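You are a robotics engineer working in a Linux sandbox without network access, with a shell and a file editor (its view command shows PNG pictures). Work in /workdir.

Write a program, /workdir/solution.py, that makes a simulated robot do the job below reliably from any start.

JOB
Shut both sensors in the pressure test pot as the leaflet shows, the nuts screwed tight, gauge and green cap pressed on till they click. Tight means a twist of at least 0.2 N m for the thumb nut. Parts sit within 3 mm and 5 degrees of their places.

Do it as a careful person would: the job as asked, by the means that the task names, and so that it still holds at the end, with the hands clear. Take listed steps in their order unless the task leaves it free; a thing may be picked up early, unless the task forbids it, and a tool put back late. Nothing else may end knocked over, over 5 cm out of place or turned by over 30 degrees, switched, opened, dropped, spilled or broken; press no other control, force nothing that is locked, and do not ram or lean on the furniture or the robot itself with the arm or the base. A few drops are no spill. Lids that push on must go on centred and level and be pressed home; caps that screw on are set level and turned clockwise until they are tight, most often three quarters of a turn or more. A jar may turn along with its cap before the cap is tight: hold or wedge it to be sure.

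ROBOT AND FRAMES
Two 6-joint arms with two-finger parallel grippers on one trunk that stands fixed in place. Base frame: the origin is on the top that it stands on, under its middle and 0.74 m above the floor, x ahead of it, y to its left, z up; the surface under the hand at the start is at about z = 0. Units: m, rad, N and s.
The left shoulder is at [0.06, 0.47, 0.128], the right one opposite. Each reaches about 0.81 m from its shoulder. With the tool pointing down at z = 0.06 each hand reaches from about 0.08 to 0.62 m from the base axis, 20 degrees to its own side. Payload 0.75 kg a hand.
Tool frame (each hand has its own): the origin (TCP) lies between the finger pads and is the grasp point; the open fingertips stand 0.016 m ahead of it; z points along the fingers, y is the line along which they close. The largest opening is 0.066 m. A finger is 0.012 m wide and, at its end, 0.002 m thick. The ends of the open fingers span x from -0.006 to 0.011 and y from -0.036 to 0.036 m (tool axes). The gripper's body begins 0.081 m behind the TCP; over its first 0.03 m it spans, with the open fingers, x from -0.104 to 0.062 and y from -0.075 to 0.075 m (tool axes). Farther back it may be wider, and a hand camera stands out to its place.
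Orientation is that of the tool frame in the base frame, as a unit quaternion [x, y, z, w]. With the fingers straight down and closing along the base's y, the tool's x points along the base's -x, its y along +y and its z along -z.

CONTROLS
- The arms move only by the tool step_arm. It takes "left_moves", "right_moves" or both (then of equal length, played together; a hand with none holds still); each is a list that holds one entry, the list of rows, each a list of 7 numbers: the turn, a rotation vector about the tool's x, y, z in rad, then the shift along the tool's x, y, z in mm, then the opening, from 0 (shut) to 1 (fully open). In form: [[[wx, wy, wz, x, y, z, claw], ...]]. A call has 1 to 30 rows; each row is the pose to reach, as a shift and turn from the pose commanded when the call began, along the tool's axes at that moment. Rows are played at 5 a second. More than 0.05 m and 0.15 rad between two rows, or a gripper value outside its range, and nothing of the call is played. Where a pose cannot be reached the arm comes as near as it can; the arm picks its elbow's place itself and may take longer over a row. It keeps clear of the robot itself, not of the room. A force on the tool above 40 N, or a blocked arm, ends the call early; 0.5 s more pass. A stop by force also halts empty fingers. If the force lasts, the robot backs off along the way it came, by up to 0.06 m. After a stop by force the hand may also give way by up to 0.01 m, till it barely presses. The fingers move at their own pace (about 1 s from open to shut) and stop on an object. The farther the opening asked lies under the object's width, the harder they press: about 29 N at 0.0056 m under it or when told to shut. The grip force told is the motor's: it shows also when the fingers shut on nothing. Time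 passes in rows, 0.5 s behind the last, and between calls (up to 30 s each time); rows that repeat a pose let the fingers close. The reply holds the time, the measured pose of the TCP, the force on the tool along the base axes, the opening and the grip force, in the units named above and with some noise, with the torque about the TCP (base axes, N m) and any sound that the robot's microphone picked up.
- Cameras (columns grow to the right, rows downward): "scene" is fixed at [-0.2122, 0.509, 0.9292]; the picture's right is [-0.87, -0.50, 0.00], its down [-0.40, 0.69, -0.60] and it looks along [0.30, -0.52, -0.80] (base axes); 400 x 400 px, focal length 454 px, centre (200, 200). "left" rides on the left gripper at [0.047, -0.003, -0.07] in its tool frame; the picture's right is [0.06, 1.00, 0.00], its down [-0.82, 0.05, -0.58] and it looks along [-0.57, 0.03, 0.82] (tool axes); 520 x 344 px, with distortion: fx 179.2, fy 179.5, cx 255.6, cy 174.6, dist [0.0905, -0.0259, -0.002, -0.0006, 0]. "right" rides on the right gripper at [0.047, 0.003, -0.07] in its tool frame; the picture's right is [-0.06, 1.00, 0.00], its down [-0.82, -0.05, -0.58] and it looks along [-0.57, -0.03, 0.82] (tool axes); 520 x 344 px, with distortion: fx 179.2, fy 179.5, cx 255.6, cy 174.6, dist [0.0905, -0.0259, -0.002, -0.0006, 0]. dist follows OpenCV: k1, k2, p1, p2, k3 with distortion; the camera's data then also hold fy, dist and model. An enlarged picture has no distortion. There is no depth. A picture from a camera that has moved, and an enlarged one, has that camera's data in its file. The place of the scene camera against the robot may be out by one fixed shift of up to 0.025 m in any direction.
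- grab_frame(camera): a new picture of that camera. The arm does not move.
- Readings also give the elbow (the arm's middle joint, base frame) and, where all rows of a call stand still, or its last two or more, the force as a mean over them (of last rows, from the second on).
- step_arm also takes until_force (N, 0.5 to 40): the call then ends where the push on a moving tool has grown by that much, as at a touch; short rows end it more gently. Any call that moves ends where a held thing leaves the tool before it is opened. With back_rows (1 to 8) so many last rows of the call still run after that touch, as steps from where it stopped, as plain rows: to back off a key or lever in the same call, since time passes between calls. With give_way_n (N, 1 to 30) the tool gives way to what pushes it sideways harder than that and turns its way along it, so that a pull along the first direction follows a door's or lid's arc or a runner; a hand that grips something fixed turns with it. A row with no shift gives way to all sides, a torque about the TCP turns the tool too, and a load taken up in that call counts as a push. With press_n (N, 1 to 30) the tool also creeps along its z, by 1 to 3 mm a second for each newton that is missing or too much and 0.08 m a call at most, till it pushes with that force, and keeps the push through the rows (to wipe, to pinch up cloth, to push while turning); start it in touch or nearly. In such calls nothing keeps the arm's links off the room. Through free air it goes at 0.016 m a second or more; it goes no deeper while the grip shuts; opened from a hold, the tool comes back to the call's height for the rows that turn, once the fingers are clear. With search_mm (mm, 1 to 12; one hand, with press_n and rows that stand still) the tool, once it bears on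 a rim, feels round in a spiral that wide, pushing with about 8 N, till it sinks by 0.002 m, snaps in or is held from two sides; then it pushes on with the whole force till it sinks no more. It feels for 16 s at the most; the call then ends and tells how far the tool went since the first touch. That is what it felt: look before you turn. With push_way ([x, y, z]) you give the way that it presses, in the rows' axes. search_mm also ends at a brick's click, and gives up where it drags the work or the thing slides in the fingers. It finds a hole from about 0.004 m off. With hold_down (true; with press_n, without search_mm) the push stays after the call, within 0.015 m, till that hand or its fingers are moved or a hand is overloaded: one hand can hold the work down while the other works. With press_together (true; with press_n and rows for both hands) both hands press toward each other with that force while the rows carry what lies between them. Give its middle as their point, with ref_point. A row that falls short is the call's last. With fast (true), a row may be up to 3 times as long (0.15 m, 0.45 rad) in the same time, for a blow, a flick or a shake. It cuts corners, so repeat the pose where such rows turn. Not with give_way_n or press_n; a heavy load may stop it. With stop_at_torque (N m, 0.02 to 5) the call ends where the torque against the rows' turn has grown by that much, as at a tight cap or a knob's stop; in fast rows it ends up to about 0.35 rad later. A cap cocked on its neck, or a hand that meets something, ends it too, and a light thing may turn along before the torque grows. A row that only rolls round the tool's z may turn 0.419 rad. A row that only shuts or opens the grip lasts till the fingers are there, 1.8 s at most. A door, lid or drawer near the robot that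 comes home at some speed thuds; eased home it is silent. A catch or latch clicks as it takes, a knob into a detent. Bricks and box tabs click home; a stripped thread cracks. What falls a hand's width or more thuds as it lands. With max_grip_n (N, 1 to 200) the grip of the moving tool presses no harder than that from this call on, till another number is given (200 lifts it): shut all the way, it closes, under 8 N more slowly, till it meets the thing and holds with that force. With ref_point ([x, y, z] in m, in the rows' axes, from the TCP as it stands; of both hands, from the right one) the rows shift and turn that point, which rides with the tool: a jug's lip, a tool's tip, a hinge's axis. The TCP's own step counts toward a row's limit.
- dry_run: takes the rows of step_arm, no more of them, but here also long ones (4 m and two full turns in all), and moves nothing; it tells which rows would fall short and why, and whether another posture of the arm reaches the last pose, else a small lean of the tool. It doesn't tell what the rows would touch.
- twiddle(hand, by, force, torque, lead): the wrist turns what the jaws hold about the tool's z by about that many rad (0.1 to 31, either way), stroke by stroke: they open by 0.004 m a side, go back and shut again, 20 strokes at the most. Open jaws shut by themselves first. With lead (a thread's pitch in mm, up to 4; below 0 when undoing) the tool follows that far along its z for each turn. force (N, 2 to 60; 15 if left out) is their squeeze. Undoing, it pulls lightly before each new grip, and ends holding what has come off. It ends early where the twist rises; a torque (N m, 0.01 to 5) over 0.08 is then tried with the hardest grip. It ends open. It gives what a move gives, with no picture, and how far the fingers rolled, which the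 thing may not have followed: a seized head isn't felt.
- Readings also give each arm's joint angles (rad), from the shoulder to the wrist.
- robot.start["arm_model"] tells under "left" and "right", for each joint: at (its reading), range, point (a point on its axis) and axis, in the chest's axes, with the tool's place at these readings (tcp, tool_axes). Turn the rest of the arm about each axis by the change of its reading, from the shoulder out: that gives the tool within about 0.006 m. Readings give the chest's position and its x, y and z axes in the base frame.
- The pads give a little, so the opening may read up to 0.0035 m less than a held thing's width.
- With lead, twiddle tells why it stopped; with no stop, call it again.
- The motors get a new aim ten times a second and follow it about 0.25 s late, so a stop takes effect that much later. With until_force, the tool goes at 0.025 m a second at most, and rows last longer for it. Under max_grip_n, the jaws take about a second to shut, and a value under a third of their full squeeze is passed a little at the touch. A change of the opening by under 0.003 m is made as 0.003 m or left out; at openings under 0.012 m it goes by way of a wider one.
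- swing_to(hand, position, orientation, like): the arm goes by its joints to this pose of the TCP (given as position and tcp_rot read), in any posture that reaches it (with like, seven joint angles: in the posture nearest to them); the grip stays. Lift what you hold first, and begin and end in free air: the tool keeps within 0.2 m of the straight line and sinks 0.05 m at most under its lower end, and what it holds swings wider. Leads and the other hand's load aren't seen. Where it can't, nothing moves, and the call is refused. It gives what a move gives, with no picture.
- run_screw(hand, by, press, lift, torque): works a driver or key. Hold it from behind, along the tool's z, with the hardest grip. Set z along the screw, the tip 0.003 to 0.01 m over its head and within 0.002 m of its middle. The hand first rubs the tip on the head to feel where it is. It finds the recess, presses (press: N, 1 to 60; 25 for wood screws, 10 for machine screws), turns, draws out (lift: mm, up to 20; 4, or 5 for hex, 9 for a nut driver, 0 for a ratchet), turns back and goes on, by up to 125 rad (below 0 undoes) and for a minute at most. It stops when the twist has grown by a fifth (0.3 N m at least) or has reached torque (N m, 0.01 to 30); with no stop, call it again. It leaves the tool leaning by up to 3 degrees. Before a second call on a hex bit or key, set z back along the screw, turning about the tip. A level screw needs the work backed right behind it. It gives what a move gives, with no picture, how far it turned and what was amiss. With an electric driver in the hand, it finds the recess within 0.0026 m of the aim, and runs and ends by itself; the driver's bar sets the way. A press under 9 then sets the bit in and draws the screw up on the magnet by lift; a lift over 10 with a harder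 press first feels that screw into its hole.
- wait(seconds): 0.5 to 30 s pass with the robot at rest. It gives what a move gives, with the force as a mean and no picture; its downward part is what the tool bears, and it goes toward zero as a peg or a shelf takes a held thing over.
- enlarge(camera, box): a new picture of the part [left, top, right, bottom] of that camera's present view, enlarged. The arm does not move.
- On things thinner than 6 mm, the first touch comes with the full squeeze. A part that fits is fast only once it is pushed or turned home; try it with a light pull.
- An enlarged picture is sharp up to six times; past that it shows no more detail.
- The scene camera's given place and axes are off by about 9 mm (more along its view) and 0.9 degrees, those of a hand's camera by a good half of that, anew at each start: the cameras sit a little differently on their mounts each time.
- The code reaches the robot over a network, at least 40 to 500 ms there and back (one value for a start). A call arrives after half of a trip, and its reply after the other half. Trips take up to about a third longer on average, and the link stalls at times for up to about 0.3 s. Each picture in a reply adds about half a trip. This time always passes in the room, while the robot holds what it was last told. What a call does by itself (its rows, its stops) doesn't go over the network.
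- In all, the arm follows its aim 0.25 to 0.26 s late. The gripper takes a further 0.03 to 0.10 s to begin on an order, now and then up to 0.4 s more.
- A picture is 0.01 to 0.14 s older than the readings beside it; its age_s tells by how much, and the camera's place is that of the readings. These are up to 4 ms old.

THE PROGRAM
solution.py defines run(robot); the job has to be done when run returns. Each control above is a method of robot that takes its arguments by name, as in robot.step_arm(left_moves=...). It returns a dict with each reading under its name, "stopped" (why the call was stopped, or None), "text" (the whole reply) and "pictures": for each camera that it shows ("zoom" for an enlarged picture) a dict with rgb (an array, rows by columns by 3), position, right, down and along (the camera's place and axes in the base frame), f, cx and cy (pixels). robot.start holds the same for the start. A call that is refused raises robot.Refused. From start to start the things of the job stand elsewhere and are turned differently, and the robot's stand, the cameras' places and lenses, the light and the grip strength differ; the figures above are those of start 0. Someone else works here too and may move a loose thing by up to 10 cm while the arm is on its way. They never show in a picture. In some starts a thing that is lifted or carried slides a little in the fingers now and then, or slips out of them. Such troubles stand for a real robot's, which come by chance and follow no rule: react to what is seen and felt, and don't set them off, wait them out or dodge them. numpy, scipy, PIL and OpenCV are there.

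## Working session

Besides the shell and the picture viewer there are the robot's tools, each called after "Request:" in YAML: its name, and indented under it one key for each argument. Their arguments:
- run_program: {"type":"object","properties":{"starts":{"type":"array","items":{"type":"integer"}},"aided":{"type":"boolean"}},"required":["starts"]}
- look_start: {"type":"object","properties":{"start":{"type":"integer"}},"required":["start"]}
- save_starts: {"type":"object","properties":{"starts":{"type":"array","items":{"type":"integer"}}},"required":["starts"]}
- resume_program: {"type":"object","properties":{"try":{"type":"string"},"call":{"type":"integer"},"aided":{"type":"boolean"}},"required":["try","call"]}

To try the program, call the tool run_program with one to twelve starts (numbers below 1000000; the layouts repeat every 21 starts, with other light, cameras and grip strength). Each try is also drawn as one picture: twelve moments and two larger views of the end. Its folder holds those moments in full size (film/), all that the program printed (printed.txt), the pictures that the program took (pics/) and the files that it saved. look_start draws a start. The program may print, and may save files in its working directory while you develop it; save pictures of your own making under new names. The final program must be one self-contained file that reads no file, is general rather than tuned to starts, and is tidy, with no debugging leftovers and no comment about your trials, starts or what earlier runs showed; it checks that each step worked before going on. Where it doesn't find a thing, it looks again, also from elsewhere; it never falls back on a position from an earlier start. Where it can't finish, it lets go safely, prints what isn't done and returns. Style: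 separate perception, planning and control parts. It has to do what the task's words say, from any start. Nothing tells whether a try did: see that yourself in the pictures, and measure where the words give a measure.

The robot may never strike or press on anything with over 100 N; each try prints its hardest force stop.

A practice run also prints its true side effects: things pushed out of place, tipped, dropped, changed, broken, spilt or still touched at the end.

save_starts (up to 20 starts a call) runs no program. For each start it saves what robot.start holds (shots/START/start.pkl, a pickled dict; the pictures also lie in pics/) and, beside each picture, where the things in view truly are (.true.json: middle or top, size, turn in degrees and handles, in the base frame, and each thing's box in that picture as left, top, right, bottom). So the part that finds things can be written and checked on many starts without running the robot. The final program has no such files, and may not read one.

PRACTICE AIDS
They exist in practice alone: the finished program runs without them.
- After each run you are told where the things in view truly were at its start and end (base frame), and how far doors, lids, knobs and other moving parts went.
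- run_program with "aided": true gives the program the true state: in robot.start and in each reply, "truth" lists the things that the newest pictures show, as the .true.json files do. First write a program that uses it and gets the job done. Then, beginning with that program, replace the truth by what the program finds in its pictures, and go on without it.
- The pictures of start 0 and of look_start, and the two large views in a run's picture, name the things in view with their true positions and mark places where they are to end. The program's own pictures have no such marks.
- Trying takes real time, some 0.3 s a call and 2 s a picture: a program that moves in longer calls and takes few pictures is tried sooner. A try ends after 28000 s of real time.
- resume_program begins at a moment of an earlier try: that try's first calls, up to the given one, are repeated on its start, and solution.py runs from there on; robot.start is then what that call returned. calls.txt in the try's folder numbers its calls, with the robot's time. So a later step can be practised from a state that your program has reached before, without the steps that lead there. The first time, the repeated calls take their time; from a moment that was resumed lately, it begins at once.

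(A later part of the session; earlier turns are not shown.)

```bash
cd /workdir; cat src/d_finder.py
```

```text
# ======================================================================
# Perception: finding parts on the table by their colour and footprint.
# ======================================================================

# Each colour's range against the table: lightness, red against green, blue against green.
COLOURS = {
    'table': ((-0.5, -0.035, -0.05), (0.4, 0.04, 0.04)),
    'grey': ((-0.65, -0.09, 0.055), (1, 0.02, 0.25)),
    'white': ((0.02, -0.09, 0.055), (1, 0.02, 0.25)),
    'black': ((-3, -0.12, -0.1), (-0.62, 0.13, 0.28)),
    'red': ((-2, 0.5, -0.25), (0.5, 2, 0.3)),
    'blue': ((-2, -2, 0.35), (0.6, -0.25, 2)),
    'green': ((-2, -2, -2), (0.4, -0.25, -0.1)),
    'yellow': ((-2, -0.05, -2), (0.8, 0.4, -0.3)),
    'glass': ((-0.8, -0.33, 0.0), (0.3, -0.055, 0.17)),
    'wood': ((-1.1, 0.08, -0.3), (0.3, 0.27, 0.0)),
}


class Footprint:
    """How a part looks from above: a patch of colour at a height, with none of it beyond `margin`.

    `size` is a ring's two radii, or a rectangle's two sides if it has `yaws`. Its
    `marks` are spots of a skin that tell how it is turned. It is sought up to `slant` from straight down."""

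    CELL = 2.5

    def __init__(self, colour, height, size, margin, yaws=0, marks=None, slant=50):
        self.colour, self.height, self.marks, self.slant = colour, height, marks, slant
        self.yaws = np.arange(max(yaws, 1)) * np.pi / max(yaws, 1)
        extent = int(((np.hypot(*size) / 2 if yaws else size[1]) + margin + 12) / self.CELL)
        x, y = np.meshgrid(*[np.arange(-extent, extent + 1) * self.CELL] * 2)
        self.stencils = []
        for yaw in self.yaws:
            if yaws:
                beyond = np.maximum(np.abs(x * np.cos(yaw) + y * np.sin(yaw)) - size[0] / 2,
                                    np.abs(y * np.cos(yaw) - x * np.sin(yaw)) - size[1] / 2)
            else:
                beyond = np.maximum(np.hypot(x, y) - size[1], size[0] - np.hypot(x, y))
            masks = beyond <= 0, (beyond > margin) & (beyond < margin + 9)
            self.stencils.append([(mask / mask.sum()).astype(np.float32) for mask in masks])


FOOTPRINTS = {
    'base': Footprint('grey', 14, (-1, 72), 5, marks=('brass', [INLET + 20 * UP])),
    'lid': Footprint('blue', 13, (16, 71), 5, marks=('hole', [rod + 13.2 * UP for rod in RODS])),
    'barrel': Footprint('glass', 45, (38, 54), 26),
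    'upper seal': Footprint('red', 6, (45.5, 54), 4),
    'lower seal': Footprint('black', 12, (45.5, 52.5), 4),
    'cradle': Footprint('yellow', 14, (74, 42), 6, yaws=18),
    'gauge': Footprint('white', 48, (-1, 21), 3, slant=42),
    'sensor': Footprint('black', 27, (62, 12), 6, yaws=18, slant=35),
    'nut': Footprint('yellow', 10, (4, 12), 6, slant=42),
    'cap': Footprint('green', 9, (-1, 6), 6, slant=42),
}
FEET = {'lower seal': 9.0, 'gauge': 5.0, 'sensor': 4.0}
STOCK = ['base', 'lid', 'upper seal', 'lower seal', 'cradle', 'barrel', 'gauge', 'sensor 1', 'sensor 2',
         'nut 1', 'nut 2', 'nut 3', 'cap']


class Overlook:
    """What a whole picture shows of the table."""

    RANGE = 420.0
    COARSE = 4

    def __init__(self, belief, view):
        self.view, self.camera = view, belief.where(view.frame)
        self.height = self.camera[2, 3]
        tone = view.tone[::self.COARSE, ::self.COARSE]
        rows, columns = np.indices(tone.shape[:2])
        rays = view.rays(np.c_[columns.ravel(), rows.ravel()] * float(self.COARSE))
        depth = cast(belief.blockers(), self.camera, rays)[0]
        rays = rays @ self.camera[:3, :3].T
        ground = self.camera[:3, 3] - rays * self.height / np.minimum(rays[:, 2:], -1e-3)
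        near = np.isinf(depth) & (np.abs(ground[:, :2] - (180, 0)) < (200, 420)).all(axis=1)
        self.table = np.median(tone.reshape(-1, 3)[near if near.sum() > 200 else np.isinf(depth)], axis=0)
        tops = np.where(np.isinf(depth), 0, self.height + rays[:, 2] * np.minimum(depth, 1e4))
        tops = cv2.dilate(tops.reshape(rows.shape).astype(np.float32), np.ones((3, 3)))
        self.tops = cv2.resize(tops, tuple(view.size), interpolation=cv2.INTER_NEAREST)

    def mask(self, colour):
        low, high = COLOURS[colour]
        return np.all((self.view.tone > self.table + low) & (self.view.tone < self.table + high), axis=2)

    def read(self, image, points):
        """The image at these points, and whether nothing known hides them."""
        local = apply(inverse(self.camera), points)
        pixels = self.view.pixels(local)
        shown = (local[..., 2] > 20) & self.view.holds(pixels, 1) & (sample(self.tops, pixels) <= points[..., 2] + 1)
        return sample(image.astype(np.float32), pixels) * shown, shown.astype(np.float32)

    def is_steep(self, points, slant):
        """Whether these points are seen within `slant` degrees of straight down."""
        return np.linalg.norm(points[..., :2] - self.camera[:2, 3], axis=-1) < np.tan(slant * DEG) * self.height

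    def candidates(self, footprint, foot):
        """The poses at which the picture best matches a footprint, with their scores."""
        steps = np.arange(-self.RANGE, self.RANGE, footprint.CELL)
        x, y = np.meshgrid(steps, steps)
        points = np.dstack([x + self.camera[0, 3], y + self.camera[1, 3], np.full_like(x, footprint.height)])
        coloured, shown = self.read(self.mask(footprint.colour), points)
        ground = self.read(self.mask('table') | (self.mask('wood') & bool(foot)), points)[0]
        scores = []
        for patch, border in footprint.stencils:
            inside, seen, outside, bare, rim = (
                cv2.filter2D(image, -1, stencil, borderType=cv2.BORDER_CONSTANT) for image, stencil in
                ((coloured, patch), (shown, patch), (coloured, border), (ground, border), (shown, border)))
            scores.append((inside / np.maximum(seen, 0.7) - outside / np.maximum(rim, 0.3))
                          * (rim > 0.4) * (bare > 0.45 * rim))
        best = np.max(scores, axis=0) * self.is_steep(points, footprint.slant)
        peaks = np.argwhere((best > 0.35) & (best == cv2.dilate(best, np.ones((9, 9)))))
        found = [(best[i, j], pose((*points[i, j, :2], foot))
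                  @ turn(z=footprint.yaws[np.argmax([score[i, j] for score in scores])])) for i, j in peaks]
        return sorted(found, key=lambda candidate: -candidate[0])[:5]

    def turned_to_marks(self, T, skin, spots):
        """The pose turned so that the spots fall where the picture shows that skin best, or None."""
        poses = [T @ turn(z=angle) for angle in np.radians(np.arange(0, 360, 1.5))]
        strength = (self.view.tone - self.table) @ SKIN_WEIGHTS[SKIN_NUMBER[skin], :3]
        pixels = self.view.pixels(np.array([apply(inverse(self.camera) @ turned, spots) for turned in poses]))
        shown = self.view.holds(pixels) & (sample(self.tops, pixels) <= 1)
        values = sample(cv2.GaussianBlur(strength, (0, 0), 0.8), pixels)
        if shown.mean() < 0.4:
            return None
        scores = ((values - np.median(values[shown])) * shown).sum(axis=1) / len(spots)
        return poses[np.argmax(scores)] if scores.max() > 0.2 else None

    def leaflet_votes(self, poses):
        """How well the leaflet's white face, with table around it, fits each of these poses."""
        face = [(x, -97 + 131 * up, 265 * up) for x in np.linspace(-195, 195, 7) for up in (0.05, 0.3, 0.6, 0.9)]
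        around = [(x, -115, 0) for x in np.linspace(-195, 195, 7)]
        around += [(x, -97 + 131 * up, 265 * up) for x in (-228, 228) for up in (0.05, 0.2, 0.4, 0.6)]
        points = np.einsum('nij,kj->nki', poses[:, :3, :3], face + around) + poses[:, None, :3, 3]
        white, table, free = self.mask('grey'), self.mask('table'), self.tops < 1
        images = (1.5 * white - 1.5 * table - 0.5) * free, (1.2 * table - 0.8 * white) * free
        return np.concatenate([self.read(images[0], some[:, :len(face)])[0].sum(axis=1)
                               + self.read(images[1], some[:, len(face):])[0].sum(axis=1)
                               for some in np.array_split(points, len(points) // 20000 + 1)])


class Finder:
    """Enters parts into the belief when they are first seen, and drops those that other views deny."""

    def __init__(self, belief, eyes):
        self.belief, self.eyes = belief, eyes
        self.votes = {}
        self.first_doubts = belief.cov.copy()

    def missing(self, names=STOCK):
        return [name for name in names if name not in self.belief.parts or self.votes[name] < 2]

    def distrust(self, name):
        """From now on the part counts as missing until it is seen again."""
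        self.votes[name] = min(self.votes.get(name, 0), 1)
        self.eyes.denied.discard(name)

    def take_stock(self, view, names=STOCK):
        """Checks the parts that are known against a whole picture, and seeks those that are not."""
        belief, overlook = self.belief, Overlook(self.belief, view)
        for name in [name for name in STOCK if name in belief.parts]:
            fit = Fit(belief, view, name)
            if self.eyes.good(fit):
                fit.accept()
                self.votes[name] += 1
            elif fit.count >= 20 and fit.share < 0.3 and overlook.is_steep(belief.where(name)[:3, 3], 45) and name in names:
                self.votes[name] -= 1
                if self.votes[name] <= 0:
                    del belief.parts[name]
        overlook = Overlook(belief, view)
        for name in names:
            if name not in belief.parts and (kind_of(name) != 'sensor' or 'holder' in belief.parts):
                if self.seek(overlook, name):
                    self.votes[name] = 1
                    overlook = Overlook(belief, view)
        if 'gauge' in belief.parts and 'holder' not in belief.parts:
            self.seek_holder(overlook)

    def review(self, views):
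        """Goes through the pictures again from the present estimate: large first corrections leave errors."""
        belief = self.belief
        belief.cov = np.pad(self.first_doubts, (0, len(belief.cov) - len(self.first_doubts)))
        for name in belief.parts:
            T, foot = belief.where(name), FEET.get(kind_of(name), 0.0)
            upright = pose((*T[:2, 3], foot if T[2, 3] > foot - 6 else 0.0)) @ turn(z=bearing(T[:3, 0]))
            belief.put(name, upright, spread((0.2, 0.2, 3), (10, 10, 0.4)))
        for view in self.recalled(views):
            for name in sorted(belief.parts, key=lambda name: -self.votes[name]):
                self.eyes.confirm(view, name, near=True)

    def recalled(self, views):
        """These pictures, each with the arms believed to stand as they did then."""
        belief = self.belief
        joints, openings = dict(belief.joints), belief.openings
        for view in views + [None]:
            for hand in HANDS:
                belief.move_joints(hand, (view.joints if view else joints)[hand])
            belief.openings = dict(view.openings) if view else openings
            if view:
                yield view

    def seek(self, overlook, name):
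        belief, footprint = self.belief, FOOTPRINTS[kind_of(name)]
        for _, T in overlook.candidates(footprint, FEET.get(kind_of(name), 0.0)):
            if self.try_at(overlook, name, T, footprint) and self.has_room(name):
                return self.eyes.confirm(overlook.view, name) or not belief.parts.pop(name)
            belief.parts.pop(name, None)
        return False

    def has_room(self, name):
        """Whether the part is apart from the robot and from the other parts."""
        belief, T = self.belief, self.belief.where(name)
        others = [other for other in belief.parts if other not in (name, 'holder', 'leaflet')]
        bodies = MAST + [belief.limbs(hand, belief.joints[hand])[0] for hand in HANDS]
        bodies += [(belief.where(other), belief.parts[other]) for other in others]
        return all(gap_between(T, belief.parts[name], *body, 1.0) > -2 for body in bodies)

    def try_at(self, overlook, name, T, footprint):
        """Enters the part at about T if its outline is there."""
        belief, view = self.belief, overlook.view
        doubt = spread((0.2, 0.2, 5), (30, 30, 4 if T[2, 3] else 0.4))
        for slack in (5.0, 2.0):
            belief.put(name, T, doubt)
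            cov = belief.cov.copy()
            belief.tie(view.frame, name, slack)
            fit = Fit(belief, view, name)
            T = T @ step_pose(fit.step * (0, 0, 1, 1, 1, 0))
            belief.cov = cov
            if footprint.marks and slack > 2:
                T = overlook.turned_to_marks(T, *footprint.marks)
            if T is None or fit.count < 12:
                return False
        if not self.eyes.good(fit) or (footprint.marks and fit.marked < 0.4):
            return False
        belief.put(name, T, doubt)
        belief.tie(view.frame, name, 2.0)
        return True

    def seek_holder(self, overlook):
        """Enters the wooden holder and the sensors, which stand in it beside the gauge."""
        belief = self.belief
        backs = [(x - 46, y, 29) for x in (-57, -47, -15, -5) for y in (-17, 17)]
        T = overlook.turned_to_marks(belief.where('gauge'), 'black', backs)
        if T is None or not overlook.is_steep(T[:3, 3], 42):
            return
        places = {'holder': shift(-46, 0, -5), 'sensor 1': shift(-77, 17, -1), 'sensor 2': shift(-77, -17, -1)}
        for name, place in places.items():
            belief.put(name, inverse(belief.where('gauge')) @ T @ place, spread((0.2, 0.2, 3), (1.5, 3, 1)), 'gauge')
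            belief.attach(name, None)
        found = all(self.eyes.confirm(overlook.view, name) for name in ('sensor 1', 'sensor 2'))
        for name in places:
            self.votes[name] = 1
            if not found:
                del belief.parts[name]

    def place_leaflet(self, views):
        """Enters the leaflet where these pictures agree that it is; the last one shows it best."""
        grid = itertools.product(np.arange(-330, 640, 25), np.arange(-300, 301, 25), np.radians(np.arange(-40, 41, 10)))
        steps = np.array([(x, y, yaw + np.copysign(np.pi / 2, 150 - x)) for x, y, yaw in grid if abs(x - 150) > 220])
        overlooks = [Overlook(self.belief, view) for view in self.recalled(views)]
        for _ in range(2):
            poses = np.array([shift(x, y) @ turn(z=yaw) for x, y, yaw in steps])
            votes = sum(overlook.leaflet_votes(poses) for overlook in overlooks)
            steps = steps[np.argmax(votes)] + list(itertools.product(
                np.arange(-24, 25, 6), np.arange(-40, 41, 10), np.radians(np.arange(-10, 11, 2))))
        if votes.max() > 15:
            self.belief.put('leaflet', poses[np.argmax(votes)], spread((0.3, 0.3, 3), (25, 8, 1)))
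            self.eyes.confirm(views[-1], 'leaflet')
```

```bash
cd /workdir; cat src/e_planning.py
```

```text
# ======================================================================
# Planning: grasps, viewpoints and paths that keep clear of everything.
# ======================================================================

DOWN = turn(y=np.pi)


class Trouble(Exception):
    """A step cannot go on as planned."""


class Room:
    """All that one arm has to keep clear of."""

    FAR = 40.0

    def __init__(self, belief, hand, ignore=(), reserved=()):
        self.belief, self.hand, self.chain = belief, hand, belief.chains[hand]
        carried = belief.carried_by(hand)
        self.load = [(belief.mean[name], belief.parts[name]) for name in carried]
        self.things = [(belief.where(name), shape) for name, shape in belief.parts.items()
                       if name not in carried and name not in ignore] + belief.clutter
        self.robot = MAST + list(reserved)
        if other_than(hand) not in ignore:
            self.robot += belief.arm_bodies(other_than(hand))
        self.pedestal = belief.limbs(hand, self.chain.home)[0]
        self.foot = pose(self.chain.shoulder * (1, 1, 0)), ARM_FOOT

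    def gap(self, T, shape, bodies):
        gap = min(self.FAR, apply(T, shape.points)[:, 2].min())
        for B, body in bodies:
            gap = gap_between(T, shape, B, body, gap)
        return gap

    def gaps(self, q, opening):
        """The clearances of the fingers, of the rest of the arm, and of what the hand carries."""
        T, bodies = self.belief.tool_at(self.hand, q), self.things + self.robot
        fingers, palm = gripper(round(opening))
        _, upper_arm, forearm = self.belief.limbs(self.hand, q)
        own = [self.pedestal, upper_arm]
        read = self.chain.forward(q)[0]
        tips, body = (gap_between(read, shape, *self.foot, self.gap(T, shape, bodies + own))
                      for shape in (fingers, palm))
        load = min([self.FAR] + [self.gap(T @ held, shape, bodies + own + [self.foot]) for held, shape in self.load])
        return np.array([tips, min(body, self.gap(*forearm, bodies)), load])

    def strain(self, q):
        """How awkward a posture is: near a joint's limit, stretched out, or with a straight wrist."""
        wrist = self.chain.forward(q)[2][4]
        stretch = length(wrist - self.chain.shoulder)
        margin = min(self.chain.margin(q), abs(q[4]) - 0.25)
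        if margin < 0.1 or stretch > 597:
            return np.inf
        return max(0.0, 0.45 - margin) * 6 + (max(0.0, stretch - 530) / 35) ** 2

    def cost(self, T, opening, low, high, daring=0.0, way=UP):
        """How bad it is to work between these heights over T; `daring` takes from the clearances that are due."""
        total = 0.0
        for height in np.linspace(low, high, 2 + int(high - low) // 60):
            q = self.belief.joints_for(self.hand, pose(height * way) @ T)
            if q is None or self.strain(q) == np.inf:
                return np.inf
            fingers, arm, _ = self.gaps(q, opening)
            if fingers < 0.3 - daring or arm < 3 - daring:
                return np.inf
            total = max(total, self.strain(q) + max(0.0, 3 - fingers) + (max(0.0, 25 - arm) / 9) ** 2)
        return total

    def sweep(self, T, opening, rise):
        """The widest span of the wrist's roll through which the hand is clear at T, and the strain over T."""
        q, raised = (self.belief.joints_for(self.hand, shift(z=height) @ T) for height in (0, rise))
        if q is None or raised is None:
            return 0.0, 0.0, np.inf
        rolls = np.linspace(-2.7, 2.7, 19)
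        clear = [np.all(self.gaps(self.chain.rolled(q, roll), opening)[:2] > (0.3, 12)) for roll in rolls]
        spans = [[roll for roll, _ in group] for free, group in itertools.groupby(zip(rolls, clear), lambda x: x[1]) if free]
        widest = max(spans, key=len, default=[0.0])
        return widest[0], widest[-1], max(self.strain(self.chain.rolled(posture, 0.0)) for posture in (q, raised))

    def is_clear(self, path, opening, needed):
        for a, b in zip(path, path[1:]):
            count = int(np.abs(b - a) @ (500, 500, 400, 200, 250, 120) / 18) + 1
            for k in sorted(range(1, count + 1), key=lambda k: -(k & -k)):
                if np.any(self.gaps(a + (b - a) * k / count, opening) < needed):
                    return False
        return True

    def raised(self, q, height):
        """The posture with the tool lifted to this height, and drawn in as far as that takes."""
        T = self.belief.tool_at(self.hand, q)
        inward = unit((self.chain.shoulder - T[:3, 3]) * (1, 1, 0))
        for back in range(0, 200, 20):
            lifted = self.belief.joints_for(self.hand, pose(max(0, height - T[2, 3]) * UP + back * inward) @ T, q)
            if lifted is not None and self.strain(lifted) < 3:
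                return lifted
        return q

    def paths(self, start, goal):
        """Joint paths, each with the clearance wanted for it: up, across and down, low ones first; then detours."""
        lowest = min(self.belief.tool_at(self.hand, q)[2, 3] for q in (start, goal))
        plain = [[start, self.raised(start, lowest + rise), self.raised(goal, lowest + rise), goal]
                 for rise in (0, 30, 60, 90, 120, 160, 200, 250)]
        yield from itertools.product((24, 14, 7), plain)
        rng = np.random.default_rng(0)
        for _ in range(60):
            first, last = (self.raised(q, rng.uniform(100, 330)) for q in (start, goal))
            via = first + (last - first) * rng.uniform(0, 1, 6)
            via[[1, 2, 4]] = self.chain.home[[1, 2, 4]] + rng.normal(0, 0.3, 3)
            if self.chain.margin(via) > 0.1:
                yield 7, [start, first, via, last, goal]
        yield from itertools.product((3, 0), plain)

    def route(self, goal, opening):
        """Joint waypoints of a clear way to the goal."""
        start = self.belief.joints[self.hand]
        if self.gaps(goal, opening).min() < 0:
            raise Trouble('the %s hand has no room where it has to go' % self.hand)
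        ends = np.minimum(self.gaps(start, opening), self.gaps(goal, opening))
        for margin, path in self.paths(start, goal):
            if self.is_clear(path, opening, np.minimum(margin, ends - 2)):
                return path[1:]
        raise Trouble('the %s hand has no clear way' % self.hand)

    def viewpoint(self, target, distances, elevations, heading=None, turns=(0, 20, -20, 40, -40)):
        """A free posture from which the hand's camera sees the target; the first choices are preferred."""
        if heading is None:
            heading = bearing(target - self.chain.shoulder)
        eye = self.belief.mean[self.hand + ' camera'][:3, 3]
        choices = sorted(itertools.product(*map(enumerate, (distances, elevations, turns))),
                         key=lambda choice: sum(rank for rank, _ in choice))
        for (_, distance), (_, elevation), (_, swing) in choices:
            way = heading + swing * DEG
            sight = compass(way) * np.cos(elevation * DEG) - UP * np.sin(elevation * DEG)
            T = pose(target - distance * sight) @ turn(z=way) @ DOWN @ turn(y=(elevation - 72) * DEG) @ pose(-eye)
            q = self.belief.joints_for(self.hand, T)
            if q is not None and self.strain(q) < 1 and self.gaps(q, OPEN).min() >= 30:
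                return q
        return None


def way_back(chain, T):
    """The tool's way from T, for each mm of height: along the fingers where the arm's foot overhangs, else up."""
    return T[:3, 2] / T[2, 2] if length((T[:3, 3] - chain.shoulder)[:2]) < 155 and T[2, 2] < -0.5 else UP


def way_out(belief, name):
    """The shifts that lift a gripped part. From under the rim of the arm's foot it is first drawn out."""
    hand = belief.parents[name]
    chain, T = belief.chains[hand], belief.where(name)
    spokes = (apply(T, belief.parts[name].points) - chain.shoulder) * (1, 1, 0)
    depth = ARM_FOOT.high[0] - np.linalg.norm(spokes, axis=1).min()
    way = way_back(chain, belief.where(hand))
    return [9 * UP + depth * unit(spokes.mean(axis=0)), 23 * way] if depth > 0 else [32 * way]


def fingers_down(way, lean):
    """The tool's pose with its fingertips at the origin, turned and leaning by so many degrees."""
    return turn(z=way * DEG) @ DOWN @ turn(y=lean * DEG) @ pose(-FINGERTIP)


class Handling:
    """How a kind of part is taken: the fingertips go to one of `points`, best the first, and close along one of
    `bearings`. The part looks the same `folds` times in a turn."""

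    def __init__(self, width, points, bearings=(0, 180), leans=(0, 15, -15, 22, -22, 30, -30, 38, -38, 43), folds=24,
                 spare=14.0, slack=8.0, headroom=55.0):
        self.width, self.folds, self.headroom = width, folds, headroom
        self.opening, self.loose = min(OPEN, width + spare), width + min(spare, slack)
        self.styles = sorted(
            (((lean / 15) ** 2 * 0.5 + (abs(wrap(way, 180)) / 15 if folds == 2 else 0)
              + length(np.subtract(point, points[0])) / 10, shift(*point) @ fingers_down(way, lean))
             for point, way, lean in itertools.product(points, bearings, leans)), key=lambda style: style[0])

    def spins(self):
        return [turn(z=2 * np.pi * k / self.folds) for k in range(self.folds)]


HANDLING = {
    'base': Handling(6.0, [RODS[0] + 50 * UP], range(0, 360, 30), (0,), folds=1, headroom=110),
    'lower seal': Handling(7.0, [(0, 49, 2.0)], leans=(-9,), folds=36),
    'cradle': Handling(7.2, [(x, 0, 14.5) for x in (0, 7, 14, 21)], leans=(0, 3, -3, 8, -8, 17, -17), folds=2,
                       spare=7.5, slack=5),
    'sensor': Handling(8.5, [(0, 0, 51)], (0, 180, 20, 200, -20, 160, 45, 225, -45, 135), folds=2, slack=4),
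    'barrel': Handling(4.7, [(0, 47.65, 72)]),
    'upper seal': Handling(8.6, [(0, 49.7, 3.0)], leans=(0, 10, -10)),
    'lid': Handling(21.8, [(0, 0, 19)], range(0, 120, 20), folds=3),
    'nut': Handling(24.7, [(0, 0, 5)], [0]),
    'gauge': Handling(49.8, [(0, 0, 25)], [0]),
    'cap': Handling(13.4, [(0, 0, 7)], [0], (15, 20, -25, -30, 30, -35, 45, -45, -55), folds=36),
}


class Seat:
    """A part's place in the pot's frame. It comes down from `rise` above it, may first touch at `rim`,
    and goes without force as far as `drop`. Let go, it stays at `rest`. If it cannot be felt to go in,
    it is enough that it is `centred` so closely."""

    def __init__(self, place, rise, rim, drop=0.0, rest=0.0, clicks=False, tipped=0.0, centred=0.0):
        self.place, self.rise, self.rim, self.drop, self.rest = place, rise, rim, drop, rest
        self.clicks, self.tipped, self.centred = clicks, tipped, centred
        self.lowest = 0.0 if clicks else drop + 0.5

    def tipping(self, grasp):
        """How the part is tipped about the fingertips as it comes down: its far side hangs lower."""
        grip = apply(grasp, FINGERTIP) * (1, 1, 0)
        return pose(grip) @ turn(*np.cross(unit(grip), UP) * self.tipped * DEG) @ pose(-grip)


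NUTS = ['nut 1', 'nut 2', 'nut 3']
SEATS = {
    'lower seal': Seat(shift(z=14), 128, 12, 11.2, tipped=4.5),
    'cradle': Seat(shift(z=26), 116, 3),
    'sensor 1': Seat(shift(y=SLOT, z=33), 109, 13),
    'sensor 2': Seat(shift(y=-SLOT, z=33), 109, 13),
    'barrel': Seat(shift(z=20), 122, 6),
    'upper seal': Seat(shift(z=104.3), 38, 5.9, 3.8, centred=0.7),
    'lid': Seat(shift(z=107.8), 35, 16.2),
    **{name: Seat(shift(*rod[:2], 121.0), 28, 9.0, 5.8, 6.0) for name, rod in zip(NUTS, RODS)},
    'gauge': Seat(shift(z=132.0), 35, 10.8, 1.8, clicks=True),
    'cap': Seat(shift(*INLET[:2], 24.1), 25, 11, 7.5, clicks=True),
}
ON_TABLE = Seat(np.eye(4), 30, 0)
IN_HOLDER = ('sensor', 'gauge')


def plan_transfer(belief, name, place, seat, source=None, daring=0.0):
    """The best hand, its pose against the part, and the part's pose at its place; or None."""
    handling, source = HANDLING[kind_of(name)], belief.where(name) if source is None else source
    spins, best, lowest = handling.spins(), None, np.inf
    for hand in HANDS:
        room = Room(belief, hand, ignore=(name, other_than(hand)))
        for awkwardness, style in handling.styles:
            if awkwardness >= lowest:
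                break
            taking = [room.cost(T, handling.opening, 0, handling.headroom, daring, way_back(room.chain, T))
                      for T in (source @ spin @ style for spin in spins)]
            if awkwardness + min(taking) >= lowest:
                continue
            putting = [room.cost(place @ spin @ seat.tipping(style) @ style, handling.loose, seat.lowest, seat.rise)
                       for spin in spins]
            for (first, cost), (last, more) in itertools.product(zip(spins, taking), zip(spins, putting)):
                roll = wrap(bearing((place @ last)[:3, 0]) - bearing((source @ first)[:3, 0]))
                total = awkwardness + cost + more + 0.1 * abs(roll)
                if total < lowest:
                    best, lowest = (hand, first @ style, place @ last @ inverse(first)), total
    return best


def has_room(belief, name, T, margin):
    """Whether the part at T would be this far from the mast and from all else on the table."""
    others = [(belief.where(other), shape) for other, shape in belief.parts.items() if other != name]
    return all(gap_between(T, belief.parts[name], *body, margin) >= margin for body in MAST + belief.clutter + others)


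def table_spots(belief, name, place, seat):
    """Free poses for a part on the table, from which it can be brought to its place: close by, or near the pot."""
    T = belief.where(name)
    here = shift(*T[:2, 3]) @ turn(z=bearing(T[:3, 0]))
    close = [pose(far * compass(way * DEG)) @ here for far in (18, 28, 40) for way in range(0, 360, 30)
             if belief.parents[name] is None]
    yaws = (0, 90, 45, 135) if HANDLING[kind_of(name)].folds == 2 else (0,)
    grid = sorted((shift(x, y) @ turn(z=yaw * DEG) for x in range(100, 380, 35) for y in range(-315, 350, 35)
                   for yaw in yaws), key=lambda spot: length(spot[:2, 3] - (220, 0)))
    for spots, margin in ((close, 5), (grid, 50), (grid, 20)):
        for spot in itertools.islice((spot for spot in spots if has_room(belief, name, spot, margin)), 24):
            if plan_transfer(belief, name, place, seat, spot):
                yield spot


def plan_relay(belief, name, place, seat, daring=0.0):
    """A transfer to a spot on the table from which the part can be brought to its place; or None."""
    spots = itertools.islice(table_spots(belief, name, place, seat), 8)
    return next(filter(None, (plan_transfer(belief, name, spot, ON_TABLE, daring=daring) for spot in spots)), None)


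def plan_parking(belief, name, place, seat):
    """A pose on the table for a held part, from which it can be brought to its place; or None."""
    poses = (plan_placing(belief, name, spot, ON_TABLE) for spot in table_spots(belief, name, place, seat))
    return next((T for T in poses if T is not None), None)


def plan_placing(belief, name, place, seat):
    """The best pose at its place for a part as it sits in the hand; or None."""
    handling, hand = HANDLING[kind_of(name)], belief.parents[name]
    room, grasp = Room(belief, hand, ignore=(other_than(hand),)), inverse(belief.mean[name])
    poses = [place @ spin for spin in handling.spins()]
    costs = [room.cost(T @ seat.tipping(grasp) @ grasp, handling.loose, seat.lowest, seat.rise, daring=3.0)
             + 2 * (T is not poses[0]) for T in poses]
    return poses[np.argmin(costs)] if min(costs) < np.inf else None


def plan_tamping(belief, name):
    """The best hand and its pose in the pot's frame to press a ring down, near the ring's highest side; or None."""
    seat, base = SEATS[name], belief.where('base')
    highest, top = bearing(-belief.between('base', name)[:3, 2]), SHAPES[name].high[2] + 1.5
    best, lowest = None, np.inf
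    for hand in HANDS:
        room = Room(belief, hand, ignore=(name, other_than(hand)))
        for aside, way, lean in itertools.product((0, 15, -15, 30, -30), (0, 180, 90, 270), (0, 10, -10, 20, -20)):
            T = (seat.place @ turn(z=highest + aside * DEG) @ shift(49.5 if way % 180 else 52, 0, top)
                 @ fingers_down(way, lean))
            awkwardness = (aside / 20) ** 2 + (lean / 15) ** 2
            if awkwardness < lowest:
                total = awkwardness + room.cost(base @ T, 0, 0, seat.rise)
                if total < lowest:
                    best, lowest = (hand, T), total
    return best
```

```bash
cd /workdir; cat src/f_control.py
```

```text
# ======================================================================
# Control: moving soft joints with friction to where they are wanted.
# ======================================================================

class Friction:
    """How far a joint's aim must lead the joint before it moves, either way. Learnt while moving."""

    SCATTER = 3e-3

    def __init__(self):
        self.state = np.c_[np.zeros(6), np.ones(6)]
        self.cov = np.tile(np.diag([0.005 ** 2, 0.35 ** 2]), (6, 1, 1))

    @staticmethod
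    def usual(reach, ways):
        sag = np.array([0, -0.04 * reach, -6.0, 0, 0, 0])
        return (sag + ways * np.array([1.8, 7 + 0.022 * reach, 8.0, 3.5, 4.0, 3.0])) * 1e-3

    def lead(self, reach, ways):
        return self.state[:, 0] + self.state[:, 1] * self.usual(reach, ways)

    def forget(self, amount):
        self.cov[:, 0, 0] += amount ** 2
        self.cov[:, 1, 1] += 0.02 ** 2

    def learn(self, reach, ways, shortfall):
        rows = np.c_[np.ones(6), self.usual(reach, ways)] * (ways != 0)[:, None]
        shared = np.einsum('jab,jb->ja', self.cov, rows)
        gain = shared / ((shared * rows).sum(axis=1) + self.SCATTER ** 2)[:, None]
        self.state += gain * shortfall[:, None]
        self.state = np.clip(self.state, (-0.012, 0.5), (0.012, 1.8))
        self.cov -= gain[:, :, None] * shared[:, None, :]


class Arm:
    """Drives one arm. Rows count from the commanded pose, so that pose is kept track of."""

    GIVE = np.array([23, 3.8, 4.2, 80, 27, 80]) * 1e-6  # rad for each N mm on a joint

    def __init__(self, robot, belief, hand, arms):
        self.robot, self.belief, self.hand, self.arms = robot, belief, hand, arms
        self.chain, self.friction = belief.chains[hand], Friction()
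        self.command = self.chain.forward(self.joints)[0]
        self.opening, self.reply, self.heard, self.stop = OPEN, robot.start, '', ''

    @property
    def joints(self):
        return self.belief.joints[self.hand]

    @property
    def tool(self):
        return self.belief.where(self.hand)

    @property
    def width(self):
        return self.belief.openings[self.hand]

    @property
    def wound(self):
        return self.chain.handed * self.joints[5]

    @property
    def bears(self):
        """Whether the tool rests on something."""
        return self.reply[self.hand + '_contact_force'][2] > 6.5

    def lead(self, q, ways=0):
        return self.friction.lead(self.reach(q), ways)

    def reach(self, q):
        return length((self.chain.forward(q)[0][:3, 3] - self.chain.shoulder)[:2])

    def joints_for(self, T, afresh=False):
        """The joints for a pose: near the present ones, or worked out afresh."""
        q = self.belief.joints_for(self.hand, T, None if afresh else self.joints)
        if q is None or self.chain.margin(q) < 0:
            raise Trouble('the %s hand cannot reach' % self.hand)
        return q

    def take(self, reply):
        self.reply = reply
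        self.heard += str(reply.get('heard') or '')
        self.belief.sense(reply)

    def anchor(self):
        """Commands the present pose outright, after which the commanded pose is known."""
        T = self.chain.forward(self.joints + self.lead(self.joints))[0]
        try:
            self.take(self.robot.swing_to(
                hand=self.hand, position=(T[:3, 3] / 1000).tolist(),
                orientation=Rotation.from_matrix(T[:3, :3]).as_quat().tolist(),
                like=np.insert(self.joints, 2, 0.0).tolist()))
        except self.robot.Refused:
            T = self.chain.forward(self.joints)[0]
        self.command = T

    def play(self, aims, **options):
        """Plays joint aims as rows; tells whether all of them ran."""
        poses = []
        for aim in aims:
            before = poses[-1] if poses else self.command
            step = step_of(inverse(before) @ self.chain.forward(aim)[0])
            count = int(max(length(step[:3]) / 0.14, length(step[3:]) / 47)) + 1
            poses += [before @ step_pose(step * (k + 1) / count) for k in range(count)]
        return self.play_poses(poses, **options)

    def play_poses(self, poses, **options):
        while poses:
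            turned = [length(step_of(inverse(self.command) @ T)[:3]) > 2.8 for T in poses[:30]] + [True]
            batch, poses = poses[:turned.index(True)], poses[turned.index(True):]
            rows = [step_of(inverse(self.command) @ T).tolist() + [self.opening / OPEN] for T in batch]
            self.take(self.robot.step_arm(**{self.hand + '_moves': [rows]}, **options))
            self.command, self.stop = batch[-1], self.reply['stopped'] or ''
            if self.stop:
                for arm in self.arms.values():
                    arm.anchor()
                return False
            if 'out of reach' in self.reply['text']:
                self.anchor()
                raise Trouble('the %s hand cannot reach' % self.hand)
        return True

    def follow(self, path, free=True):
        """Leads the joints along a path, each by its friction, and eases off at the end."""
        start, aims, ways, run = self.joints, [], np.zeros(6), np.zeros(6)
        for before, q in zip([start] + path[:-1], path):
            turned = (np.abs(q - before) > 1e-4) & (np.sign(q - before) != ways)
            ways, run = np.where(turned, np.sign(q - before), ways), np.where(turned, 0, run) + np.abs(q - before)
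            aims += [q + self.lead(q, ways)] if aims else [before + self.lead(q, ways), q + self.lead(q, ways)]
        goal = path[-1]
        done = self.play(aims + [aims[-1], goal + self.lead(goal)])
        self.friction.forget(1e-3 + 4e-3 * min(1.0, length(goal - start)))
        if done and free and not self.bears:
            self.friction.learn(self.reach(goal), ways * (run > 4e-3), goal - self.joints)
        return done

    def travel(self, waypoints, pace=35.0):
        """Goes by joint waypoints, easing in and out of each, at about `pace` mm a row."""
        path = []
        for a, b in zip([self.joints] + waypoints, waypoints):
            step = step_of(inverse(self.chain.forward(a)[0]) @ self.chain.forward(b)[0])
            count = int(1.4 * max(length(step[3:]), 270 * np.abs(b - a).max()) / pace) + 2
            if np.abs(b - a).max() > 1e-3:
                path += [a + (b - a) * (1 - np.cos(np.pi * k / count)) / 2 for k in range(1, count + 1)]
        if path and not self.follow(path):
            raise Trouble('the %s arm was stopped on its way' % self.hand)

    def go(self, goal, ignore=()):
        self.travel(Room(self.belief, self.hand, ignore).route(goal, self.width))

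    def line(self, start, end, pace):
        """The joints along a straight line between two poses of the tool."""
        step = step_of(inverse(start) @ end)
        count = int(max(length(step[3:]), 200 * length(step[:3])) / pace) + 1
        return [self.joints_for(start @ step_pose(step * k / count)) for k in range(1, count + 1)]

    def glide(self, T, pace=10.0, free=True):
        return self.follow(self.line(self.tool, T, pace), free)

    def approach(self, T, beyond=0.0, free=True, way=UP):
        """Backs off and comes down to T, and on `beyond` it, dragging every joint the same way each time."""
        q = self.joints_for(T)
        rise = self.joints_for(pose(8 * way) @ T) - q
        J = self.chain.forward(q)[1]
        ways = np.where(np.abs(rise) > 2e-3, np.sign(rise), np.where(T[2, :3] @ J[3:] < -50, -1, 1))
        back = ways * np.maximum(np.abs(rise), (6e-3, 10e-3, 8e-3, 7e-3, 8e-3, 10e-3))
        deeper = self.line(T, shift(z=-beyond) @ T, 3.0) if beyond else []
        return self.follow([q + back, q + back, q + back / 2, q] + deeper, free)

    def miss(self, T):
        """How far the fingertips are from where they would be with the tool at T, and the angle between."""
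        return apply(self.tool, FINGERTIP) - apply(T, FINGERTIP), length(step_of(inverse(T) @ self.tool)[:3])

    def settle(self, T, within, way=UP):
        """Repeats the approach until the fingertips are this near their aim sideways."""
        for _ in range(7):
            if not self.approach(T, way=way):
                raise Trouble('the %s arm was stopped' % self.hand)
            offset, angle = self.miss(T)
            if self.bears and offset[2] > 3:
                raise Trouble('the %s hand meets something' % self.hand)
            if self.bears and offset[2] > -1 and length(offset[:2]) < 1 + within:
                self.relax()
                return True
            if length(offset[:2]) < within and abs(offset[2]) < 0.5 + 1.5 * within and angle < 0.004 + 0.006 * within:
                return True
        return False

    def push(self, T, force, point):
        """Aims at T and leans on from there, so that a point of the tool presses straight down."""
        q = self.joints_for(T)
        tool, J, _ = self.chain.forward(q)
        torques = J.T @ np.r_[np.cross(point, -tool[2, :3]), -tool[2, :3]] * force
        aim = q + self.lead(q, np.sign(self.joints_for(shift(z=-3) @ T) - q)) + self.GIVE * torques
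        step = step_of(inverse(self.command) @ self.chain.forward(aim)[0])
        return self.play_poses([self.command @ step_pose(step * min(1, k / 4)) for k in range(1, 6)])

    def relax(self):
        """Stops pressing on whatever the tool touches."""
        self.play([self.joints + self.lead(self.joints)] * 2)

    def roll(self, angle, pace=0.41, about=(0, 0, 0), **options):
        """Lets the fingers reach their opening, then turns the tool about its axis or one beside it."""
        count = int(abs(angle) / pace) + 1
        return self.play_poses([self.command @ pose(about) @ turn(z=angle * k / count) @ inverse(pose(about))
                                for k in range(count + 1)], **options)

    def set_opening(self, opening, **options):
        if opening != self.opening:
            self.opening = opening
            self.play_poses([self.command], **options)
```

```bash
cd /workdir; sed -n 1,260p src/g_job.py
```

```text
# ======================================================================
# The job: the leaflet's steps, each one checked before the next.
# ======================================================================

class Job:
    TRIES = 5
    NUT_OPENING = 42.0
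    TWIST = 0.33

    def __init__(self, robot):
        self.robot, self.belief = robot, Belief(robot.start)
        self.eyes = Eyes(robot, self.belief)
        self.arms = {}
        self.arms.update({hand: Arm(robot, self.belief, hand, self.arms) for hand in HANDS})
        self.homes = dict(self.belief.joints)
        self.finder, self.origins, self.places = None, {}, {}
        self.steps = [('make room round the base', self.make_room, 'base')]
        self.steps += [('put in the ' + name, self.place, name) for name in list(SEATS)[:7]]
        for name in NUTS:
            self.steps += [('put on ' + name, self.place, name), ('run down ' + name, self.run_down, name)]
        self.steps += [('tighten ' + name, self.tighten, name) for name in NUTS * 2]
        self.steps += [('press on the ' + name, self.place, name) for name in ('gauge', 'cap')]

    def do(self):
        self.survey()
        while self.steps:
            self.attempt(*self.steps[0][1:])
            self.steps.pop(0)

    def attempt(self, step, name):
        for tries in range(self.TRIES):
            try:
                if tries:
                    self.recover(name)
                return step(name)
            except (Trouble, self.robot.Refused) as trouble:
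                print('Trouble:', trouble)
        raise Trouble('all tries with the %s have failed' % name)

    # ---- looking

    def visit(self, hand, target, *choices, reserved=(), **more):
        """Moves a hand to where its camera sees the target; tells whether there is such a place."""
        q = Room(self.belief, hand, reserved=reserved).viewpoint(np.array(target, float), *choices, **more)
        if q is not None:
            self.arms[hand].go(q)
            self.arms[hand].set_opening(OPEN)
        return q is not None

    def survey(self):
        for hand, arm in self.arms.items():
            arm.anchor()
            self.eyes.measure_fingers(hand)
        self.finder, views = Finder(self.belief, self.eyes), []
        for hand, side in zip(HANDS, (1, -1)):
            for target, distance, elevation, swing in (((150, 230, 0), 340, 72, 0), ((200, 200, 0), 330, 60, -45),
                                                       ((120, 200, 0), 330, 80, 50), ((200, 0, 30), 330, 55, 0)):
                if self.visit(hand, np.multiply(target, (1, side, 1)), [distance, distance + 40], [elevation],
                              turns=[side * swing]):
                    views.append(self.eyes.view(hand))
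                    self.finder.take_stock(views[-1])
                    if len(views) % 2 == 0:
                        self.finder.review(views)
        views.append(self.eyes.view('scene'))
        self.finder.take_stock(views[-1], [])
        self.finder.place_leaflet(views)
        self.eyes.denied.clear()
        self.search(STOCK)
        self.belief.clutter.append((self.belief.where('lower seal'), SEAL_REST))

    def search(self, names, near=(150, 0)):
        """Looks over the table, beginning near a spot, until each of these parts has been seen twice."""
        belief = self.belief
        spots = sorted(itertools.product((20, 160, 300), (-400, -260, -110, 110, 260, 400)),
                       key=lambda spot: length(np.subtract(spot, near)))
        for look in range(len(spots) + 8):
            missing = self.finder.missing(names)
            if not missing or not spots:
                break
            guessed = [name for name in missing if name in belief.parts]
            spot = belief.where(guessed[look % len(guessed)])[:2, 3] if guessed and look % 3 < 2 else spots.pop(0)
            hand = min(HANDS[::1 if spot[1] > 0 else -1], key=lambda hand: len(belief.carried_by(hand)))
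            turns = np.roll((0, 35, -35, 70, -70), -look)
            if self.visit(hand, (*spot, 0), (270, 310, 360), (85, 75, 62), turns=turns):
                self.finder.take_stock(self.eyes.view(hand), names)
        lost = [name for name in names if name not in belief.parts]
        if lost:
            raise Trouble('the %s is not to be found' % ', '.join(lost))

    def make_way(self, worker, work=()):
        """Parks the other hand where it sees the pot from the side and is clear of the worker at these poses."""
        belief, hand = self.belief, other_than(worker)
        postures = [q for q in (belief.joints_for(worker, T) for T in work) if q is not None]
        reserved = [body for q in postures for body in belief.arm_bodies(worker, q)]
        if not self.visit(hand, apply(belief.where('base'), (0, 0, 70)), (300, 340, 400, 470), (33, 42, 55),
                          reserved=reserved):
            self.arms[hand].go(self.homes[hand])

    def sees(self, *names, first=HANDS[0]):
        """Looks with both hands' cameras, then closer at each part that is amiss. Tells whether all were seen."""
        hands = first, other_than(first)
        seen = self.eyes.look(hands[0], *names) | self.eyes.look(hands[1], *names)
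        return all(name in seen or len(names) > 1 and any(name in self.eyes.look(hand, name) for hand in hands)
                   for name in names)

    def loose_parts(self):
        return [name for name in STOCK if name in self.belief.parts and self.belief.parents[name] is None]

    # ---- taking a part

    def refind(self, name):
        """Makes sure of this part, and of the loose parts that pictures have denied."""
        doubtful = [other for other in self.loose_parts() if other in self.eyes.denied]
        for other in doubtful:
            self.finder.distrust(other)
        self.search(sorted({name, *doubtful}, key=STOCK.index), self.belief.where(name)[:2, 3])

    def make_room(self, name):
        """Draws the empty base by a rod away from the robot's mast, if no hand would fit in at the inlet."""
        belief = self.belief
        self.refind(name)
        T = belief.where(name)
        short = min(35.0, 126 - length(apply(T, INLET)[:2]))
        place = pose(short * unit(T[:3, 3] * (1, 1, 0))) @ T
        plan = plan_transfer(belief, name, place, ON_TABLE) if short > 8 and has_room(belief, name, place, 10) else None
        if plan is None:
            return
        arm = self.grip(name, plan, ON_TABLE)
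        belief.attach(name, None)
        drawn = place @ inverse(T)
        arm.glide(drawn @ arm.tool, 2.0, free=False)
        arm.relax()
        self.release(arm, name, drawn @ self.origins[name], None)
        if not self.sees(name, first=arm.hand):
            raise Trouble('the %s is not where it was drawn' % name)

    def fetch(self, name):
        """Picks the part up with the hand that can place it; if none can, it is first set down where one can."""
        belief, seat = self.belief, SEATS[name]
        self.refind(name)
        place = belief.where('base') @ seat.place
        for daring in (0.0, 3.0, 7.0):
            plan = plan_transfer(belief, name, place, seat, daring=daring)
            if plan is None and kind_of(name) not in IN_HOLDER:
                relay = plan_relay(belief, name, place, seat, daring)
                if relay is not None:
                    self.set_aside(self.pick(name, relay, ON_TABLE), name)
                    plan = plan_transfer(belief, name, place, seat)
            if plan is not None:
                self.places[name] = seat.place @ inverse(place) @ plan[2]
                return self.pick(name, plan, seat)
        raise Trouble('no hand can bring the %s to its place' % name)

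    def grip(self, name, plan, seat):
        """Shuts the fingers on a part as planned, and gives the arm that holds it."""
        belief, handling, (hand, grasp, place) = self.belief, HANDLING[kind_of(name)], plan
        arm = self.arms[hand]
        self.make_way(hand, [shift(z=height) @ T @ grasp for T, heights in (
            (belief.where(name), (0, 60)), (place, (0, seat.rise))) for height in heights])
        way = way_back(arm.chain, belief.where(name) @ grasp)
        arm.go(arm.joints_for(pose(handling.headroom * way) @ belief.where(name) @ grasp, afresh=True))
        arm.set_opening(handling.opening)
        for height in (26, 0):
            if name not in self.eyes.look(hand, name):
                raise Trouble('the %s is not where it was' % name)
            T = pose(height * way) @ belief.where(name) @ grasp
            arm.glide(pose(8 * way) @ T)
            arm.settle(T, 1.0 if height == 0 else 3.0, way)
        arm.set_opening(0.0, max_grip_n=200)
        if not -4.5 < arm.width - handling.width < 2.5:
            raise Trouble('the fingers missed the %s' % name)
        self.origins[name] = belief.where(name)
        belief.attach(name, hand)
        aside = apply(belief.mean[name] @ grasp, FINGERTIP)[1]
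        belief.mean[name] = shift(y=-aside) @ belief.mean[name]
        belief.loosen(name, spread(2, 0.7))
        return arm

    def pick(self, name, plan, seat):
        arm = self.grip(name, plan, seat)
        for step in way_out(self.belief, name):
            arm.glide(pose(step) @ arm.tool, min(10.0, length(step) / 3))
        if not self.holds(arm, name):
            raise Trouble('the %s is not in the hand' % name)
        return arm

    def holds(self, arm, name):
        return arm.width > max(1.0, HANDLING[kind_of(name)].width - 5) and name in self.eyes.look(arm.hand, name)

    # ---- placing a part

    def aim(self, name, place, height):
        """The tool's pose with the held part this high over its place."""
        return self.belief.where('base') @ shift(z=height) @ place @ inverse(self.belief.mean[name])

    def offset(self, name):
        """Where the part is against its place."""
        return self.belief.between('base', name)[:3, 3] - SEATS[name].place[:3, 3]

    def inspect(self, arm, name):
        """Measures the held part against the pot."""
        self.belief.loosen(name, spread(0.3, 0.15))
        if not self.sees(name, 'base', first=arm.hand):
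            raise Trouble('the %s is not seen over the pot' % name)

    def place(self, name):
        """Brings a part from where it is to its place in the pot."""
        seat = SEATS[name]
        if self.is_lodged(name):
            self.tamp(name)
        if self.is_seated(name) and not seat.clicks:
            return
        if self.belief.parents[name] not in HANDS:
            self.fetch(name)
        arm = self.arms[self.belief.parents[name]]
        place = self.carry_over(arm, name)
        arm.settle(self.aim(name, place, self.offset(name)[2]), 1.5)
        arm.glide(self.aim(name, place, seat.rim + (12 if name == 'lower seal' else 7)), 7.0)
        if name == 'lower seal':
            self.hook_on(arm, name, place)
        else:
            self.insert(arm, name, place)
        if seat.clicks:
            self.press_home(arm, name, place)
        self.release(arm, name, shift(z=seat.rest) @ place)
        if not self.sees(name, 'base', first=arm.hand):
            raise Trouble('the %s is not seen in its place' % name)
        if self.is_lodged(name):
            self.tamp(name)
        if not self.is_seated(name):
            raise Trouble('the %s is not in its place' % name)

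    def carry_over(self, arm, name):
        """Carries the held part over its place, minding how it has slid in the fingers. Gives its pose to be."""
        belief, seat = self.belief, SEATS[name]
        for there in (False, True):
            planned = belief.where('base') @ self.places.setdefault(name, seat.place)
            place = plan_placing(belief, name, planned, seat)
            if place is None and kind_of(name) not in IN_HOLDER:
                self.set_aside(arm, name)
                raise Trouble('the %s has to be gripped anew' % name)
            turned = place is not None and not np.allclose(place, planned)
            if turned:
                self.places[name] = inverse(belief.where('base')) @ place
                self.make_way(arm.hand, [self.aim(name, self.places[name], height) for height in (0, seat.rise)])
            if turned or not there:
                arm.go(arm.joints_for(self.aim(name, self.places[name], seat.rise), afresh=True))
                self.inspect(arm, name)
        return self.places[name]

    def set_aside(self, arm, name):
        """Sets the held part down outside the pot: on a free spot of the table, or else where it was taken."""
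        belief, seat = self.belief, SEATS[name]
        place = None if kind_of(name) in IN_HOLDER else plan_parking(
            belief, name, belief.where('base') @ seat.place, seat)
        place = self.origins[name] if place is None else place
        self.make_way(arm.hand, [shift(z=height) @ place @ inverse(belief.mean[name]) for height in (0, 60)])
        arm.go(arm.joints_for(shift(z=30) @ place @ inverse(belief.mean[name]), afresh=True))
```

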